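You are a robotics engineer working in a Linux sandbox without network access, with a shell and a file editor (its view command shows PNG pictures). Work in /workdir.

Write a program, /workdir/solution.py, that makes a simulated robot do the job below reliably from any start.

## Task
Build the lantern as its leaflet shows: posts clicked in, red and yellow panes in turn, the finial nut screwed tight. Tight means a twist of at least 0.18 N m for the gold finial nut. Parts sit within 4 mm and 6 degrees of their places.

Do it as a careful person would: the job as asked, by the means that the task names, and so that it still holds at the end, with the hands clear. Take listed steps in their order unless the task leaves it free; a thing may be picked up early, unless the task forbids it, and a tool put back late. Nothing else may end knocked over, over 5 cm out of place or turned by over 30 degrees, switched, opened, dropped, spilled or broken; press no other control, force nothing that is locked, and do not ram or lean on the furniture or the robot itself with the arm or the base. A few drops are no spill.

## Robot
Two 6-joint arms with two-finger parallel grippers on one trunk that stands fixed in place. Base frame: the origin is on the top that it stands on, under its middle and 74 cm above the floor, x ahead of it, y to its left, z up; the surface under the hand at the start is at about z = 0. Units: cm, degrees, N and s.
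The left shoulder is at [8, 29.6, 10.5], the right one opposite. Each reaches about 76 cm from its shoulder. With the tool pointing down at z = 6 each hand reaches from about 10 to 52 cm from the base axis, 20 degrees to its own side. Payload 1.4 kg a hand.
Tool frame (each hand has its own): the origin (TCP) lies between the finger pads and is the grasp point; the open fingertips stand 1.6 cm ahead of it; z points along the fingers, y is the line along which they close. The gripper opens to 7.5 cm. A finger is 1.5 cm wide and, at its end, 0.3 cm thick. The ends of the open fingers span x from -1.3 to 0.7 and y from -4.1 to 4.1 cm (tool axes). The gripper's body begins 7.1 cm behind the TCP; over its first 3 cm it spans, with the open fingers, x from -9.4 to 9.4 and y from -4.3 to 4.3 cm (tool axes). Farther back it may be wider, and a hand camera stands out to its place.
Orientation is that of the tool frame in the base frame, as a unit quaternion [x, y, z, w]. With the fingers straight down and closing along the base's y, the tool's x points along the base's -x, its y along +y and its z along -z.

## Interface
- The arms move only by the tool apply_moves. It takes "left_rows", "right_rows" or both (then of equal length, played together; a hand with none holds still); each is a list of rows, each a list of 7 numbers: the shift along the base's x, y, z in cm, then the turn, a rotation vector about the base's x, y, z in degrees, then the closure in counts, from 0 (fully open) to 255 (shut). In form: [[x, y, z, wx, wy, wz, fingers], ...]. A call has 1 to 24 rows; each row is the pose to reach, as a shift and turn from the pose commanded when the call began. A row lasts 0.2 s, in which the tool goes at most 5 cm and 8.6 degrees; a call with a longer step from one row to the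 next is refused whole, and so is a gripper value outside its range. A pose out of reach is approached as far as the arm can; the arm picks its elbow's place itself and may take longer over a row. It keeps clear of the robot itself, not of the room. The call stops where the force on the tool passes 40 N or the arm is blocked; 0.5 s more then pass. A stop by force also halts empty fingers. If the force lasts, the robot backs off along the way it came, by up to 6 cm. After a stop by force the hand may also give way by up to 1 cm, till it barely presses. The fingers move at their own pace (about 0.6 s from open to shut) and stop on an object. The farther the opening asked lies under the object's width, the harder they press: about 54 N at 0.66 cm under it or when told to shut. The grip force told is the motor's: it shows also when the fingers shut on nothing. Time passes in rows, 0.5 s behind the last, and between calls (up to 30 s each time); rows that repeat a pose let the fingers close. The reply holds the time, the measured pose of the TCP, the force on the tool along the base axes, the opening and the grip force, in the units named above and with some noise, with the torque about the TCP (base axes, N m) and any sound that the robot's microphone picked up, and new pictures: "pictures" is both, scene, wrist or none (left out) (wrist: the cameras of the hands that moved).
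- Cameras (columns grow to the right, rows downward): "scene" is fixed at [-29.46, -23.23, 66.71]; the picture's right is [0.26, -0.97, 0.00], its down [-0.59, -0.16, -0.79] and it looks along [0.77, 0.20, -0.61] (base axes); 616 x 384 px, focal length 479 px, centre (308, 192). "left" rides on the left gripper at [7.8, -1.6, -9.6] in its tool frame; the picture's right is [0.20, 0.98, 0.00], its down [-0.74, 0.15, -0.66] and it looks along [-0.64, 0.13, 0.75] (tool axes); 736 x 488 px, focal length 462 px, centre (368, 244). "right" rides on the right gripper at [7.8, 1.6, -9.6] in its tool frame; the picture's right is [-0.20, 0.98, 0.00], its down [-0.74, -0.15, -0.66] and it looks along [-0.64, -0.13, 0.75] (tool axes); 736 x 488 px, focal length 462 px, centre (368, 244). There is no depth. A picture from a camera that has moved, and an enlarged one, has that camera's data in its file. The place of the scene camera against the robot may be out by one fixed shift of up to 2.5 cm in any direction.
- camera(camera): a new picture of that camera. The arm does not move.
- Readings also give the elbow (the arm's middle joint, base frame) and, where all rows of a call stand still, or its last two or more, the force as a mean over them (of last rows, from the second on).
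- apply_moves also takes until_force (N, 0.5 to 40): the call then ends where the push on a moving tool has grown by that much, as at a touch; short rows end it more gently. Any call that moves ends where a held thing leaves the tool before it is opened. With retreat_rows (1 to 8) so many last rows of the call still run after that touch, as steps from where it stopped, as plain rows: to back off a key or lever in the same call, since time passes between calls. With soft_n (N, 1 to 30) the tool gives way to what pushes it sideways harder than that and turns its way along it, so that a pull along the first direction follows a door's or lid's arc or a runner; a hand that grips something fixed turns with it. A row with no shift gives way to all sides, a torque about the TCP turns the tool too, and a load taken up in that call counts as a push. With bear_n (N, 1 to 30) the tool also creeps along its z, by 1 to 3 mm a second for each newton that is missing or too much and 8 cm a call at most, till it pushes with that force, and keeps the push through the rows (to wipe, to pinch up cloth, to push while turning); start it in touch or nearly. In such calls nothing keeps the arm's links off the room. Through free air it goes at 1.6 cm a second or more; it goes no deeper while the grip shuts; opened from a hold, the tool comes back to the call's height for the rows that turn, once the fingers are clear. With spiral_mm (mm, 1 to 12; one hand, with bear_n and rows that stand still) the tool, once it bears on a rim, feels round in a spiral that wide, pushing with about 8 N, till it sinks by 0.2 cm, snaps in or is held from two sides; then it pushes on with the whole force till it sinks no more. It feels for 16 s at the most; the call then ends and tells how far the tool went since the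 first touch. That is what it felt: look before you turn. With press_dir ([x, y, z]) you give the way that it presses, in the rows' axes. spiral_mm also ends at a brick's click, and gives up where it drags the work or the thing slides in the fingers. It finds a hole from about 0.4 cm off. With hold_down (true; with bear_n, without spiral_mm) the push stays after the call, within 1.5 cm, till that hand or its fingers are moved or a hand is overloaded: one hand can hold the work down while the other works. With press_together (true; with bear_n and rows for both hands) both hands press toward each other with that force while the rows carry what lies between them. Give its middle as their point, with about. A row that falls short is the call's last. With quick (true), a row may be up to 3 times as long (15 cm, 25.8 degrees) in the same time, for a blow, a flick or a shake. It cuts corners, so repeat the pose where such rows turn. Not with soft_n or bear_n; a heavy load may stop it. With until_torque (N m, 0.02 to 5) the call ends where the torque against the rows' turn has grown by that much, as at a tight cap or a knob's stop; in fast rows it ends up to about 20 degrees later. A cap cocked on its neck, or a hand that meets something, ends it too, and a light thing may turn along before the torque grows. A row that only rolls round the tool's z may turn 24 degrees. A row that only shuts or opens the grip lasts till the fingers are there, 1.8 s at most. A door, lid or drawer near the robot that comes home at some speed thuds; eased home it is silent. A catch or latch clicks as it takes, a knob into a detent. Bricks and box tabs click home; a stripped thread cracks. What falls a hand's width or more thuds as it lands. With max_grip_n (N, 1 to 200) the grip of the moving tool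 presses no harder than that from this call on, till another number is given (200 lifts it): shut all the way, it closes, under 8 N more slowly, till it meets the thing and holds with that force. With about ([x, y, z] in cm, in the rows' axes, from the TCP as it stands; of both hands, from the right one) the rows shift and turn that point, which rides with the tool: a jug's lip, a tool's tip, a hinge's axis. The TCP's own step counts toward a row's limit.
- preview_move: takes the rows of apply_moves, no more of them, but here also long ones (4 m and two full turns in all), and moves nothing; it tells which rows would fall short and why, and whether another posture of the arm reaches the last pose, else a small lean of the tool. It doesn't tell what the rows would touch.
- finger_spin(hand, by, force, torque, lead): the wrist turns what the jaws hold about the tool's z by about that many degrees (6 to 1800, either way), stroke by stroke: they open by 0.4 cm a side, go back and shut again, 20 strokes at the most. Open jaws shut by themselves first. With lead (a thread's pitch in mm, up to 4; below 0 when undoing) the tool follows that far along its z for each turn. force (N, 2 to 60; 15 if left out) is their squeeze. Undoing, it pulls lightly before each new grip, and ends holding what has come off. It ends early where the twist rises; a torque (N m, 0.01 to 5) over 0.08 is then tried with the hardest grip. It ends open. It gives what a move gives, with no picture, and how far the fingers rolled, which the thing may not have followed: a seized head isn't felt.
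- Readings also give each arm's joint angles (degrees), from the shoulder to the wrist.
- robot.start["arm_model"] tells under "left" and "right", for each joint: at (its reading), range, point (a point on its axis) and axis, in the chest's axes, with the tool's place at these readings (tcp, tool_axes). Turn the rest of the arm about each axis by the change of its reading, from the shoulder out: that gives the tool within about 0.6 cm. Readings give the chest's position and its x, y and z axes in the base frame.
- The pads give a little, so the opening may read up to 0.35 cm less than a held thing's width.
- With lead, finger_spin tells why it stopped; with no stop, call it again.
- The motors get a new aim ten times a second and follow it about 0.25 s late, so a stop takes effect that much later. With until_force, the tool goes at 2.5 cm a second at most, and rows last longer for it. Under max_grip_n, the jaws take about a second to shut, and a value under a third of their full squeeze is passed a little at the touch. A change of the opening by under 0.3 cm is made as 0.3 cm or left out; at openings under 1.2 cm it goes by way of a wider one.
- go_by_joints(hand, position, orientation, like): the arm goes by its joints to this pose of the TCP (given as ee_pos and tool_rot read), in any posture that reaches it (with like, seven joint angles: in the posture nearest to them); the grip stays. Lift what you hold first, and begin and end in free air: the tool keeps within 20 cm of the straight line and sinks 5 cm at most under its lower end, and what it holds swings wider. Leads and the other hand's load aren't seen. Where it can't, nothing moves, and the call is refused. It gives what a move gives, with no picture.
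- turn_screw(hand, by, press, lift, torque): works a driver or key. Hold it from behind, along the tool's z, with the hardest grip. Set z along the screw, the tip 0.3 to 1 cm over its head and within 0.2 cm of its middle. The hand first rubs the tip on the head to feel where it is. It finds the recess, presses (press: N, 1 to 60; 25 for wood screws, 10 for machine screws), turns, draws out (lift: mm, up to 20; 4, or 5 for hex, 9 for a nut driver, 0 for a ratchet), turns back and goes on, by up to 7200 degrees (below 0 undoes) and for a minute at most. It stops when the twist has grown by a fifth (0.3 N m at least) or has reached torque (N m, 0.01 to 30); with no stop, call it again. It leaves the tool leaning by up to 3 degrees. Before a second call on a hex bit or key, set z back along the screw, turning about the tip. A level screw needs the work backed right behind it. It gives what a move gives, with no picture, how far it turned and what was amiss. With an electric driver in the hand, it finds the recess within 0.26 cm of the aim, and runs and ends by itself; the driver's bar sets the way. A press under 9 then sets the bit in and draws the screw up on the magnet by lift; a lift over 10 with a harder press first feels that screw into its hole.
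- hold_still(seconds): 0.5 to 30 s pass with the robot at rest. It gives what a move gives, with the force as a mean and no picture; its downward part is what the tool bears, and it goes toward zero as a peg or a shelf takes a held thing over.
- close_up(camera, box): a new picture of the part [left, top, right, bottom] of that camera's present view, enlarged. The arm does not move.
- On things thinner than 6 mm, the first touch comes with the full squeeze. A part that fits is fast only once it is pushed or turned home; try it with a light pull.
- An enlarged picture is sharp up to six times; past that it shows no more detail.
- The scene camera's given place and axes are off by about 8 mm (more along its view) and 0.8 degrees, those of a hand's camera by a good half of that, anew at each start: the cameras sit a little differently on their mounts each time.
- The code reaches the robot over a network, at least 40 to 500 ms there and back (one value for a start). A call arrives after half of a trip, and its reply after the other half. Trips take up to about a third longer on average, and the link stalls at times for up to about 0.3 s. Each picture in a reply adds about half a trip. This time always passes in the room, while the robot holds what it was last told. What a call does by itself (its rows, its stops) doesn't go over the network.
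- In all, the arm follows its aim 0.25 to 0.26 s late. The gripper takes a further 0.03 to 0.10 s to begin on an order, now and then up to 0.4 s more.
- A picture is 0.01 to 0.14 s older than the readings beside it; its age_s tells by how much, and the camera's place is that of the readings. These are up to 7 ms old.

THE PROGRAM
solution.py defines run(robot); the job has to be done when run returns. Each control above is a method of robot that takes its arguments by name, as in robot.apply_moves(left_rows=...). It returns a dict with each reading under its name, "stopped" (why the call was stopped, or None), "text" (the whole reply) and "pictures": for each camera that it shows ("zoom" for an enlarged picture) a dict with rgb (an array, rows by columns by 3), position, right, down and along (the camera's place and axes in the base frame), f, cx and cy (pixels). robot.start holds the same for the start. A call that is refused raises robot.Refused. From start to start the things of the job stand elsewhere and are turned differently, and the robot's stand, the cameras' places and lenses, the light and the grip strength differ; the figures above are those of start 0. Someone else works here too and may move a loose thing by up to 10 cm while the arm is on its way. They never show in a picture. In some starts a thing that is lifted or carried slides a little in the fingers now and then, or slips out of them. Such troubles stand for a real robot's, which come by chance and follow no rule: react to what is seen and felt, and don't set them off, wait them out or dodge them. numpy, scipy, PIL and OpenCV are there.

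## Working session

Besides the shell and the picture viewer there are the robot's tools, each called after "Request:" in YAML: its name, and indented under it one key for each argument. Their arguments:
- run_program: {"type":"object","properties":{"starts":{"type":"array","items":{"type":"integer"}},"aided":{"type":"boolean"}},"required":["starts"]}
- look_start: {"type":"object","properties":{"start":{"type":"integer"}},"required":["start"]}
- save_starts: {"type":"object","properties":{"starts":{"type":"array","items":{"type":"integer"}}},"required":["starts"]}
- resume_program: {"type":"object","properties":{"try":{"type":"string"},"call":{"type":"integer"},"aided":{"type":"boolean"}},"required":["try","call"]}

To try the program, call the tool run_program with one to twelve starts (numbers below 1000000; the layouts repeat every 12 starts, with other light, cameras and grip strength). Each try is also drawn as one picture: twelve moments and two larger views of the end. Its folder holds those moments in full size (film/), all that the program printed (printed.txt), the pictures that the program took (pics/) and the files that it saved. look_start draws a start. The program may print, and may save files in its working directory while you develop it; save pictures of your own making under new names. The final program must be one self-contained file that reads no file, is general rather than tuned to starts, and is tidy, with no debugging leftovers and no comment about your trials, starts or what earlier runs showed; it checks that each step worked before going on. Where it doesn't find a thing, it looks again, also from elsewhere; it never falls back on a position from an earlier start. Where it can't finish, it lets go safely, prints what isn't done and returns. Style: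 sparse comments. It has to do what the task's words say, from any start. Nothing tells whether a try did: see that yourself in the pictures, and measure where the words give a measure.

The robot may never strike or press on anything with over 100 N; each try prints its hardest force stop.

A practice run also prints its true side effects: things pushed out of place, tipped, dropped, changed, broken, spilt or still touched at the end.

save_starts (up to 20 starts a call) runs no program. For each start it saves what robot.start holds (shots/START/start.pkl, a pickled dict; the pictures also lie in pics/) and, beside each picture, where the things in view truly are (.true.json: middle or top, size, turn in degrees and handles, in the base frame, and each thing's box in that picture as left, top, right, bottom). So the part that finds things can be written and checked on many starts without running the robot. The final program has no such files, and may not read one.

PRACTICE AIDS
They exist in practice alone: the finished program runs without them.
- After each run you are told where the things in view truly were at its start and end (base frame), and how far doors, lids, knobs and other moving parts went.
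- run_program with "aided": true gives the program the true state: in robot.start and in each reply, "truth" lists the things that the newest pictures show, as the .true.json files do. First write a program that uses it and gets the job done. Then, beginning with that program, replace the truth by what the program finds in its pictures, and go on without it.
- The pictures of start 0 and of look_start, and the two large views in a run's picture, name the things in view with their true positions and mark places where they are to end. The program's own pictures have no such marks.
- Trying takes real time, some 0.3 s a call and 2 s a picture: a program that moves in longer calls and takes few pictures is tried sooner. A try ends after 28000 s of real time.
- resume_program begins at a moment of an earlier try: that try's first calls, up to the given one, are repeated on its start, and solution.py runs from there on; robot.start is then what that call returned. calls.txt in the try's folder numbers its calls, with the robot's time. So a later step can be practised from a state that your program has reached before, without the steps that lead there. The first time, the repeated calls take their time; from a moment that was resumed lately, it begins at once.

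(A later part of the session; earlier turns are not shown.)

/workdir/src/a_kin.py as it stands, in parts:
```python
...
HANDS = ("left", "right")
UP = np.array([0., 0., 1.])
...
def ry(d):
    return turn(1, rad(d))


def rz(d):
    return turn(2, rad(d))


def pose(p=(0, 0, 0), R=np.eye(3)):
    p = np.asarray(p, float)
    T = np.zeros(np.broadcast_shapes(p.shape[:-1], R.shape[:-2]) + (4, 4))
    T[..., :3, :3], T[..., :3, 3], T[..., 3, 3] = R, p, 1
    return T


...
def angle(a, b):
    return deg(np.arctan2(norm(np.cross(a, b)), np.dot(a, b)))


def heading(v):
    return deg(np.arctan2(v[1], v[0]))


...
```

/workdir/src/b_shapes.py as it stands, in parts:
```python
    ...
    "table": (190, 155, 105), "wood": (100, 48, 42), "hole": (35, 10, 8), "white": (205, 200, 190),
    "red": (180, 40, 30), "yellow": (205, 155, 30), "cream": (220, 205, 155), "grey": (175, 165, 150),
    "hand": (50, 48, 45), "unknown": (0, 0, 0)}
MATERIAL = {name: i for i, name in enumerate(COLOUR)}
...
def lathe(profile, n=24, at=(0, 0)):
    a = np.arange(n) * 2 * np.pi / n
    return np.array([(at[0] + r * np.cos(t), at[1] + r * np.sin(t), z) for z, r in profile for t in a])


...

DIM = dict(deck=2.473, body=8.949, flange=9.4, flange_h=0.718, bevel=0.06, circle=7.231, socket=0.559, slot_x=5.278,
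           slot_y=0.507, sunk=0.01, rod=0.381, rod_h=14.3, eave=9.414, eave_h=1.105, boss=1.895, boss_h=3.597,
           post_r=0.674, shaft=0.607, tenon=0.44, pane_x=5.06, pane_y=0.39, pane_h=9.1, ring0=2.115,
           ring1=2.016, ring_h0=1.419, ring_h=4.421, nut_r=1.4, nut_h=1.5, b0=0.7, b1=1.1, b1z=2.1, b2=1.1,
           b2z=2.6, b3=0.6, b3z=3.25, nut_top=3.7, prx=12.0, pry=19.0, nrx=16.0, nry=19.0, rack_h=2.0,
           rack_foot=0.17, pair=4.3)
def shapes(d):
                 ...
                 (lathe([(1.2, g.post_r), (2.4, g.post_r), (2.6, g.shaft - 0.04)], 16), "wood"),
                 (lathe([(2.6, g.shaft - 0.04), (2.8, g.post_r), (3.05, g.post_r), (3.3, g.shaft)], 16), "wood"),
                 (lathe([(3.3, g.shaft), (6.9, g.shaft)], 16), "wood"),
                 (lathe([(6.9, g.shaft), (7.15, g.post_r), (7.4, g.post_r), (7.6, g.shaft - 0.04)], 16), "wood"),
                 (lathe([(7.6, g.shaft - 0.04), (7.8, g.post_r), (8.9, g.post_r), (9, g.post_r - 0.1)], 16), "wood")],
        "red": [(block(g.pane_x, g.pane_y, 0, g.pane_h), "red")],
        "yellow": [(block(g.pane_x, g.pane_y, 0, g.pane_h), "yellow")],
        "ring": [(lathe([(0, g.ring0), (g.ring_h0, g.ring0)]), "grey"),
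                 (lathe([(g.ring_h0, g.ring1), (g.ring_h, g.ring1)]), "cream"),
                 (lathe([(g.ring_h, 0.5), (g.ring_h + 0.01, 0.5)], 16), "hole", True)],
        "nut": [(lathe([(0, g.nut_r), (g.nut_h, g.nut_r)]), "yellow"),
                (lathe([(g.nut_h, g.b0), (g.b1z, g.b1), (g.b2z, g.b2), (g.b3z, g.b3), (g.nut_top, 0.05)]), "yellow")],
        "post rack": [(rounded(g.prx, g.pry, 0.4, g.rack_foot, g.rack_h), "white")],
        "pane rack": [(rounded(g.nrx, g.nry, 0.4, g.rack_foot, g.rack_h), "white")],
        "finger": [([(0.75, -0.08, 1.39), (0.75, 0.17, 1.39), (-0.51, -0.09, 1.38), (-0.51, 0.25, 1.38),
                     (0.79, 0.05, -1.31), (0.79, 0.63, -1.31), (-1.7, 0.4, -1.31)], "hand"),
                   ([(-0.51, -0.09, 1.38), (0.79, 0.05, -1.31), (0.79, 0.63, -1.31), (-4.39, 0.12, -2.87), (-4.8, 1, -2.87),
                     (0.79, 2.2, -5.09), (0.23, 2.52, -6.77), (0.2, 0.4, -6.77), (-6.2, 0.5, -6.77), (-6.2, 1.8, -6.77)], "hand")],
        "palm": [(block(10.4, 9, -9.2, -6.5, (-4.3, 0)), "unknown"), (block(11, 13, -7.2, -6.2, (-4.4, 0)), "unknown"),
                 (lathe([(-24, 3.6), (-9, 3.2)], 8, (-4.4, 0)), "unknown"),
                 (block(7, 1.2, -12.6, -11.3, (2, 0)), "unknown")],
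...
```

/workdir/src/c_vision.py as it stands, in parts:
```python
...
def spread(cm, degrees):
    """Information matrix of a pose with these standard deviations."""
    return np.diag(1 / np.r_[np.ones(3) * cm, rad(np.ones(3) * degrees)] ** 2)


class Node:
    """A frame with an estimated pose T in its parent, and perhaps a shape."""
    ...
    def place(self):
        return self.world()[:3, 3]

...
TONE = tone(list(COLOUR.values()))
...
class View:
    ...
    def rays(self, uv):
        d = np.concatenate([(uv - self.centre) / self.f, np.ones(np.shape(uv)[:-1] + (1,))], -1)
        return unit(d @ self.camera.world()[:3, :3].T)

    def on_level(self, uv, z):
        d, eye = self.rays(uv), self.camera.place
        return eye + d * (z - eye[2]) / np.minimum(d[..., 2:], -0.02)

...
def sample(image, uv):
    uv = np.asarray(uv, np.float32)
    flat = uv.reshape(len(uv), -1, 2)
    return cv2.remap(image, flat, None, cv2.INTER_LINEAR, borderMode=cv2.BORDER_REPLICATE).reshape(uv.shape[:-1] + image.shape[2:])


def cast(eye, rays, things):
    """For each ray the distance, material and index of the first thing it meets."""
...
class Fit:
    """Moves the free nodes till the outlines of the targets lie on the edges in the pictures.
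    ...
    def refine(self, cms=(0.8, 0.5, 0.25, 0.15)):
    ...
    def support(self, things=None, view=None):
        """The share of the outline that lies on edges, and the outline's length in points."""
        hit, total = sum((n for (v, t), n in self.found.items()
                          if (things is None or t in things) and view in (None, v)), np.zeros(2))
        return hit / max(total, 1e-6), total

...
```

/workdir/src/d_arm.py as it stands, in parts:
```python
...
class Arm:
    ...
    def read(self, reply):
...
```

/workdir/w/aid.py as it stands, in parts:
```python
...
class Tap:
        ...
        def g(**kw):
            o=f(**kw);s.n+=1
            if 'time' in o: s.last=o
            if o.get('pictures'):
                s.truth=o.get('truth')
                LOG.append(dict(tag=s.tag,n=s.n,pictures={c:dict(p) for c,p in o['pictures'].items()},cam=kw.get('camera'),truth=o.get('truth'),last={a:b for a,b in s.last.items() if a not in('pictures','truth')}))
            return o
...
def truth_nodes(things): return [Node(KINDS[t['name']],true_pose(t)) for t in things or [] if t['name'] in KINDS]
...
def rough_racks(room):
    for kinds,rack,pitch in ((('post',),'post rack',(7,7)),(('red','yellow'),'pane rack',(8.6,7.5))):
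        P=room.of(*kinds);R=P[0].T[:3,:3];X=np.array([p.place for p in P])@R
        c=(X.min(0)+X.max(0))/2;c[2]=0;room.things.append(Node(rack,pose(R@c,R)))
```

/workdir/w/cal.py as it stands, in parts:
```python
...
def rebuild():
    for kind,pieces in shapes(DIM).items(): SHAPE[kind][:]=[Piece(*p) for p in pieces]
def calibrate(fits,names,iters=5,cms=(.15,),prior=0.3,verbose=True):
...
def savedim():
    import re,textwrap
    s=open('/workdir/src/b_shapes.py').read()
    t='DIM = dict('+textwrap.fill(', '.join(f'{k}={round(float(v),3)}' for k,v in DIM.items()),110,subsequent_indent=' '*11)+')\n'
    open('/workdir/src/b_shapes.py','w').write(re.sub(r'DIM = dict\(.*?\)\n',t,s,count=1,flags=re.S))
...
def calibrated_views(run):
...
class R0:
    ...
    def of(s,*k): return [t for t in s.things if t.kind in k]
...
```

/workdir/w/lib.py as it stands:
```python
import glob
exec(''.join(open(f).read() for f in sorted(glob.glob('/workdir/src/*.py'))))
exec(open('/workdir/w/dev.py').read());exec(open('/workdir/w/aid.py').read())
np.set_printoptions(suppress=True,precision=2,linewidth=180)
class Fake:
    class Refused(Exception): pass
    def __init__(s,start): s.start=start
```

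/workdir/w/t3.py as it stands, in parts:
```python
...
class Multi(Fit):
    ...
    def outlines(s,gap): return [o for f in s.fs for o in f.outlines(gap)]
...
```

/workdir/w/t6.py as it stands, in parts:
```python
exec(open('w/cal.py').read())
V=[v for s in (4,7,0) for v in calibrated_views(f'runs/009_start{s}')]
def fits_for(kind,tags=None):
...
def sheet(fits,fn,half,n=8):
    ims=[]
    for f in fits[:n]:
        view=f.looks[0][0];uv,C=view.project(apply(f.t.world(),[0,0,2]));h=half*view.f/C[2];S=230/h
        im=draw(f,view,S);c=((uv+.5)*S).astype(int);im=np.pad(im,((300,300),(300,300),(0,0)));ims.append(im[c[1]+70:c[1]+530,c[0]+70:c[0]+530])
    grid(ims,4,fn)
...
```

View /workdir/w/a.png

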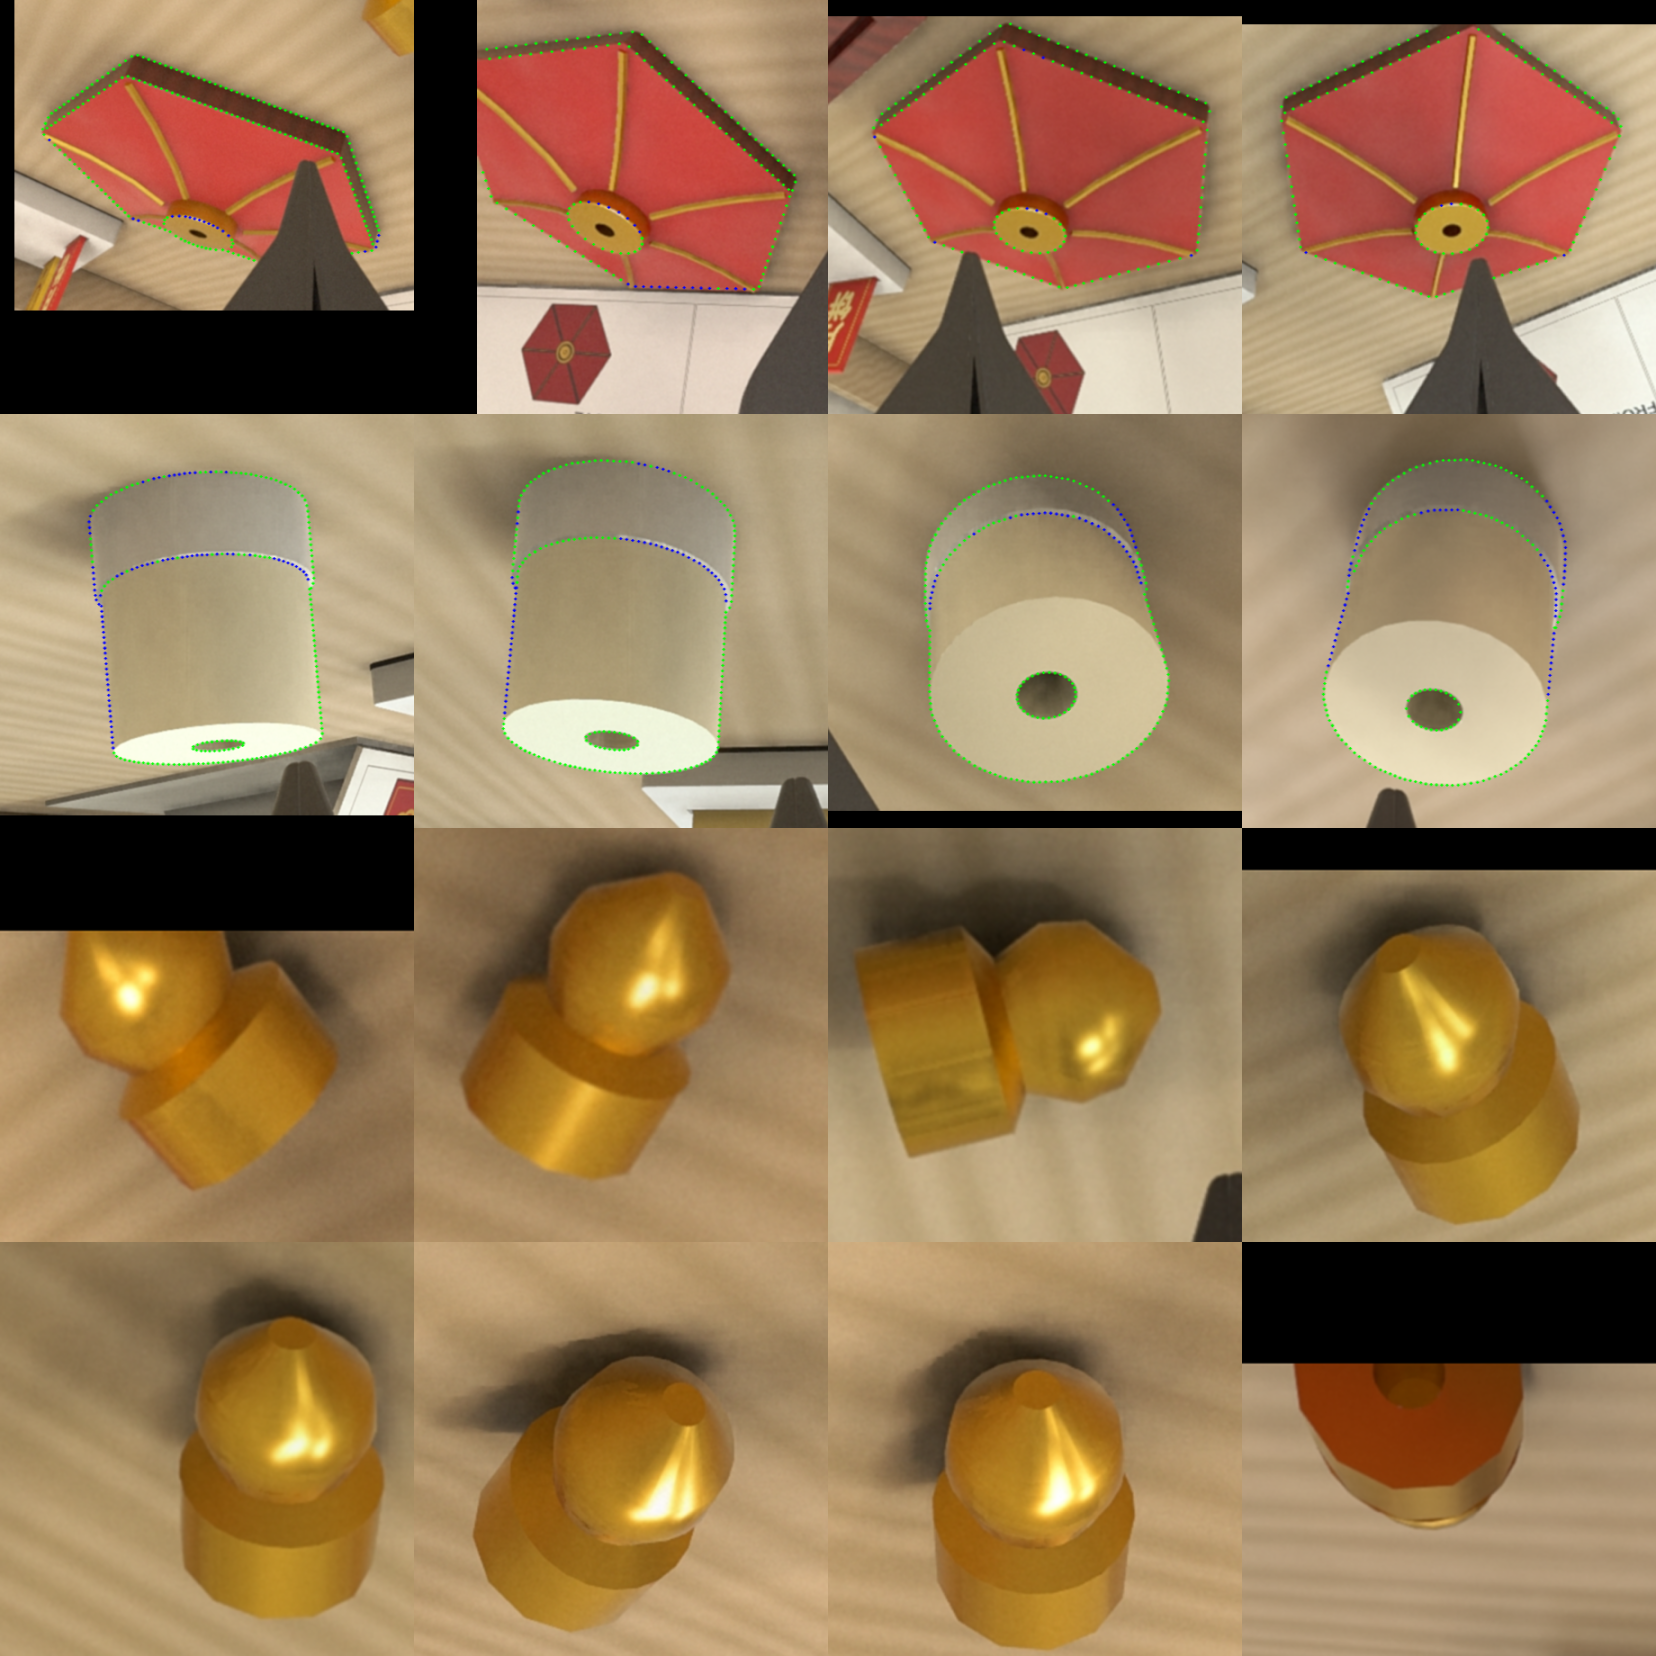

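```bash
cd /workdir && python3 - <<'E'
import re
s=open('src/b_shapes.py').read()
s=s.replace('''"cream": (220, 205, 155), "grey": (175, 165, 150),''','''"cream": (235, 220, 180), "tan": (180, 155, 105), "grey": (160, 148, 130),
    "gold": (190, 130, 15),''')
s=s.replace('''(lathe([(g.ring_h0, g.ring1), (g.ring_h, g.ring1)]), "cream"),''','''(lathe([(g.ring_h0, g.ring1), (g.ring_h - 0.02, g.ring1)]), "tan"),
                 (lathe([(g.ring_h - 0.02, g.ring1), (g.ring_h, g.ring1)]), "cream"),''')
i=s.index('        "nut": [');j=s.index('        "post rack"')
s=s[:i]+'''        "nut": [(lathe([(0, g.nut_r), (g.nut_h, g.nut_r)]), "gold"),
                (lathe([(g.nut_h, g.b0), (g.b1z, g.b1), (g.b2z, g.b2), (g.b3z, g.b3), (g.nut_top, g.b4)]), "gold")],
'''+s[j:]
s=s.replace("DIM = dict(","DIM = dict(b4=0.3, ")
open('src/b_shapes.py','w').write(s)
E
cat > w/t7.py <<'E'
exec(open('w/t6.py').read().split("if __name__")[0])
DIM.update(ring0=2.1,ring1=2.,ring_h0=1.4,ring_h=4.4,nut_r=1.38,nut_h=1.4,b0=.6,b1=1,b1z=1.8,b2=1.2,b2z=2.4,b3=.95,b3z=3.1);rebuild()
F=[]
for v in V:
    if v['tag'].endswith('nut'):
        tt=[t for t in v['start']['truth'] if 'nut' in t['name']][0];best=None
        for h in range(0,360,20):
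            R=rz(h)@ry(101);t=Node('nut',pose(np.array(tt['centre'])-1.85*R[:,2],R))
            f=Fit([(v['view'],[t])],{t:(t.T.copy(),spread(.3,[12,3,1]))},[t,v['hand']]+v['fs'])
            if not f.outlines(5): break
            f.refine((.6,.3,.15));f.t=t;f.h=h
            if best is None or f.support()[0]>best.support()[0]: best=f
        if best: print(tt['yaw'],round(heading(best.t.axis)),np.round(best.support(),2),end=' | ');F.append(best)
calibrate(F,'nut_r nut_h b0 b1 b1z b2 b2z b3 b3z b4'.split(),iters=5,cms=(.2,),prior=.15);savedim()
F.sort(key=lambda f:-f.support()[1]);sheet(F,'w/a.png',3,4)
print([ (round(angle(f.t.axis,UP)),f.t.place[2].round(2)) for f in F])
E
python3 w/t7.py
cat > w/t8.py <<'E'
exec(open('w/cal.py').read())
import matplotlib;matplotlib.use('Agg');import matplotlib.pyplot as plt
V=[v for s in (4,7,0) for v in calibrated_views(f'runs/009_start{s}') if not v['zoom']]
rng=np.random.default_rng(0);out=[]
for v in V[::2]:
    r=R0(truth_nodes(v['start']['truth']));rough_racks(r)
    for t in truth_nodes(v['truth']):
        if t.kind=='ring': r.of('ring')[0].T=t.T
    uv=rng.uniform([5,5],[730,480],(6000,2));view=v['view'];th=r.things+[v['hand']]+v['fs']
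    res=[cast(view.camera.place,view.rays(uv+d),th) for d in ((0,0),(4,4),(-4,4),(4,-4),(-4,-4))]
    ok=np.all([m==res[0][1] for _,m,_ in res],0);X=view.on_level(uv,0);m=res[0][1]
    ok&=(m!=0)|((X[:,0]>8)&(X[:,0]<55)&(X[:,1]>-40)&(X[:,1]<22)&(view.rays(uv)[:,2]<-.2))
    t=sample(view.tone,uv);out.append((m[ok],t[ok],np.median(t[ok&(m==0)],0),v['run'],v['c']))
for run in sorted({o[3] for o in out}):
    for c in HANDS:
        M=np.array([o[2] for o in out if o[3]==run and o[4]==c]);print(run,c,np.nanmean(M,0),np.nanstd(M,0))
m=np.concatenate([o[0] for o in out]);t=np.concatenate([o[1]-o[2] for o in out])
fig,ax=plt.subplots(1,2,figsize=(18,9))
for name,i in MATERIAL.items():
    s=np.flatnonzero(m==i);
    if name=='unknown' or not len(s): continue
    print(name,len(s),np.nanmedian(t[s],0),np.nanpercentile(t[s],5,0),np.nanpercentile(t[s],95,0),'model',TONE[i]-TONE[0]);s=rng.permutation(s)[:1500]
    ax[0].plot(t[s,1],t[s,2],'.',ms=3,label=name);ax[1].plot(t[s,1],t[s,0],'.',ms=3)
ax[0].legend(markerscale=5);plt.tight_layout();plt.savefig('w/b.png',dpi=90)
E
python3 w/t8.py
```

```text
176.0 174 [ 0.96 42.83] | 176.0 175 [ 0.91 75.46] | 176.0 175 [ 0.91 39.14] | 176.0 175 [ 0.95 89.52] | 176.0 178 [ 0.96 49.24] | 176.0 177 [ 0.86 90.7 ] | 176.0 175 [ 0.87 40.6 ] | 176.0 174 [ 0.83 91.53] | -147.0 173 [ 0.36 50.63] | -147.0 173 [  0.33 100.35] | -147.0 -145 [ 0.85 38.17] | -147.0 -142 [ 0.63 95.41] | -147.0 -144 [ 0.9  36.27] | -147.0 -143 [ 0.79 98.14] | -147.0 -147 [ 0.95 37.03] | -147.0 -148 [ 0.83 92.99] | -111.0 -111 [ 0.87 29.29] | -111.0 -111 [ 0.84 55.26] | -111.0 -110 [ 0.95 36.43] | -111.0 -111 [ 0.96 91.51] | -111.0 -111 [ 0.87 50.01] | -111.0 -111 [ 0.85 90.58] | -111.0 -111 [ 0.91 52.3 ] | -111.0 -111 [ 0.9  97.33] | 0 support 0.848 rms mm 0.291
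1 support 0.86 rms mm 0.195
2 support 0.876 rms mm 0.159
3 support 0.873 rms mm 0.154
4 support 0.871 rms mm 0.154
nut_r=1.363(0.004), nut_h=1.445(0.014), b0=0.582(0.069), b1=0.959(0.025), b1z=1.860(0.050), b2=1.178(0.005), b2z=2.425(0.021), b3=1.072(0.009), b3z=2.993(0.016), b4=0.319(0.014)
[(100, np.float64(1.66)), (100, np.float64(2.11)), (97, np.float64(1.98)), (99, np.float64(1.53)), (101, np.float64(1.62)), (100, np.float64(1.82)), (96, np.float64(2.1)), (101, np.float64(1.99)), (102, np.float64(1.3)), (102, np.float64(1.4)), (101, np.float64(1.21)), (101, np.float64(2.13)), (102, np.float64(1.41)), (101, np.float64(1.96)), (102, np.float64(1.56)), (101, np.float64(1.56)), (101, np.float64(1.15)), (100, np.float64(1.75)), (103, np.float64(1.25)), (100, np.float64(1.42)), (96, np.float64(2.05)), (96, np.float64(1.96)), (102, np.float64(1.39)), (103, np.float64(1.41))]Traceback (most recent call last):
  File "/workdir/w/t8.py", line 2, in <module>
    import matplotlib;matplotlib.use('Agg');import matplotlib.pyplot as plt
    ^^^^^^^^^^^^^^^^^
ModuleNotFoundError: No module named 'matplotlib'
```

View /workdir/w/a.png

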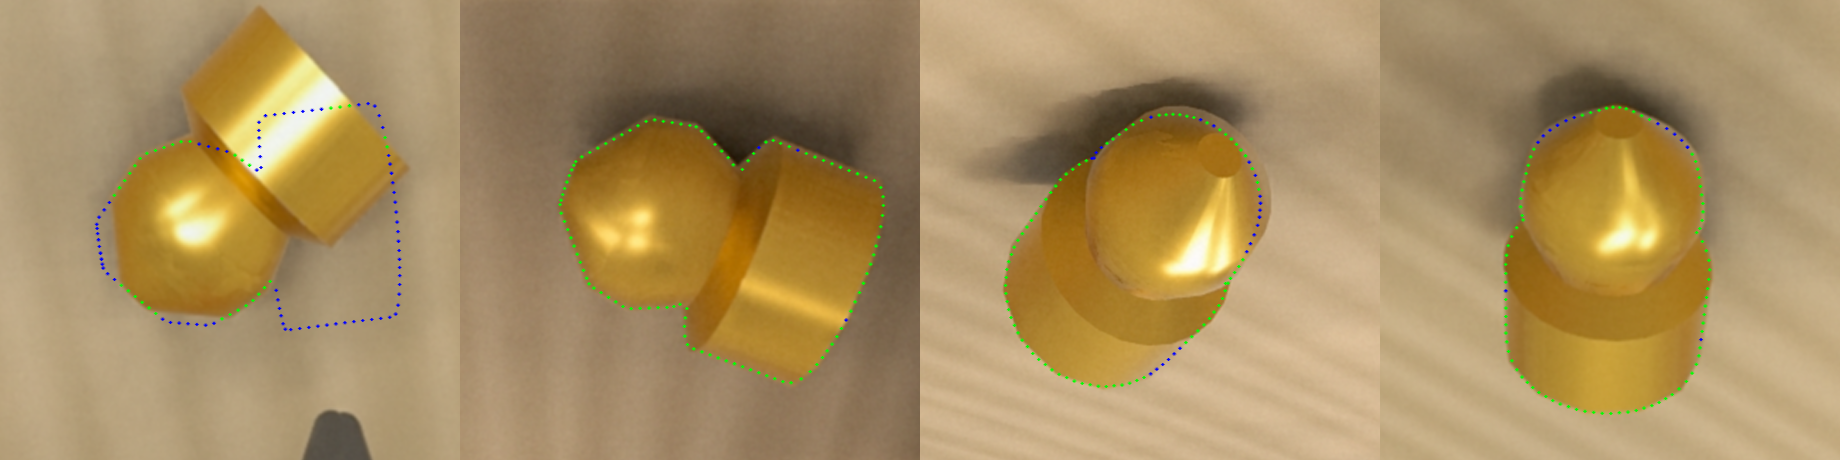

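```bash
cd /workdir && python3 - <<'E'
s=open('w/t8.py').read()
s=s.replace("import matplotlib;matplotlib.use('Agg');import matplotlib.pyplot as plt\n","")
s=s[:s.index("fig,ax")]+'''
im=np.full((800,1600,3),255,np.uint8);cols=[(200,170,120),(90,30,20),(0,0,0),(150,150,255),(255,0,0),(220,220,0),(0,200,0),(0,120,120),(128,128,128),(255,0,255),(0,0,255),(0,0,0)]
for name,i in MATERIAL.items():
    s=np.flatnonzero((m==i)&np.isfinite(t[:,0]))
    if name=='unknown' or not len(s): continue
    print(name,len(s),np.median(t[s],0),np.percentile(t[s],5,0),np.percentile(t[s],95,0),'model',TONE[i]-TONE[0]);s=rng.permutation(s)[:1500]
    cv2.putText(im,name,(10,20+20*i),0,.6,cols[i],2)
    for p in t[s]:
        cv2.circle(im,(int(200+400*p[1]),int(550-500*p[2])),1,cols[i],-1);cv2.circle(im,(int(1000+400*p[1]),int(200-400*p[0])),1,cols[i],-1)
Image.fromarray(im).save('w/b.png')
'''
open('w/t8.py','w').write(s)
E
sed -i 's/R=rz(t\[.yaw.\])@rx(t\[.tilt.\])/R=rz(t["yaw"])@ry(t["tilt"])/' w/aid.py; python3 w/t8.py 2>&1 | grep -v Warn
```

```text
runs/009_start0 left [3.02 0.15 0.18] [0.04 0.01 0.01]
runs/009_start0 right [3.02 0.19 0.19] [0.04 0.01 0.01]
runs/009_start4 left [3.05 0.18 0.21] [0.03 0.   0.01]
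runs/009_start4 right [3.06 0.12 0.18] [0.05 0.01 0.01]
runs/009_start7 left [2.98 0.15 0.21] [0.03 0.01 0.01]
runs/009_start7 right [3.06 0.17 0.2 ] [0.03 0.   0.01]
table 115516 [0. 0. 0.] [-0.15 -0.02 -0.03] [0.08 0.02 0.03] model [0. 0. 0.]
wood 27676 [-0.41  0.31 -0.1 ] [-0.76  0.12 -0.13] [-0.18  0.43  0.01] model [-0.48  0.43 -0.18]
hole 162 [-1.01  0.38 -0.11] [-1.44 -0.05 -0.17] [-0.34  0.69  0.05] model [-1.05  0.57 -0.18]
white 18932 [ 0.17 -0.11 -0.14] [-0.18 -0.15 -0.16] [ 0.27 -0.03 -0.05] model [ 0.17 -0.17 -0.22]
red 16033 [-0.31  0.83 -0.1 ] [-0.55  0.15 -0.13] [-0.09  1.13  0.34] model [-0.45  1.12 -0.1 ]
yellow 3064 [-0.27  0.14  0.67] [-0.71  0.1   0.23] [-0.14  0.77  0.86] model [-0.19  0.07  0.72]
cream 735 [ 0.23 -0.1  -0.06] [ 0.03 -0.17 -0.15] [ 0.3  -0.05 -0.01] model [ 0.21 -0.13 -0.12]
tan 580 [-0.01 -0.03  0.01] [-0.16 -0.06 -0.04] [0.13 0.02 0.06] model [-0.01 -0.05  0.  ]
grey 128 [-0.14 -0.05 -0.07] [-0.37 -0.08 -0.11] [-0.01  0.   -0.  ] model [-0.   -0.12 -0.17]
gold 676 [-0.27  0.16  0.56] [-0.61 -0.01  0.01] [0.08 0.34 0.79] model [-0.33  0.16  0.91]
hand 37764 [-0.57 -0.07 -0.12] [-1.08 -0.12 -0.16] [-0.39 -0.01 -0.06] model [-0.58 -0.16 -0.21]
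```

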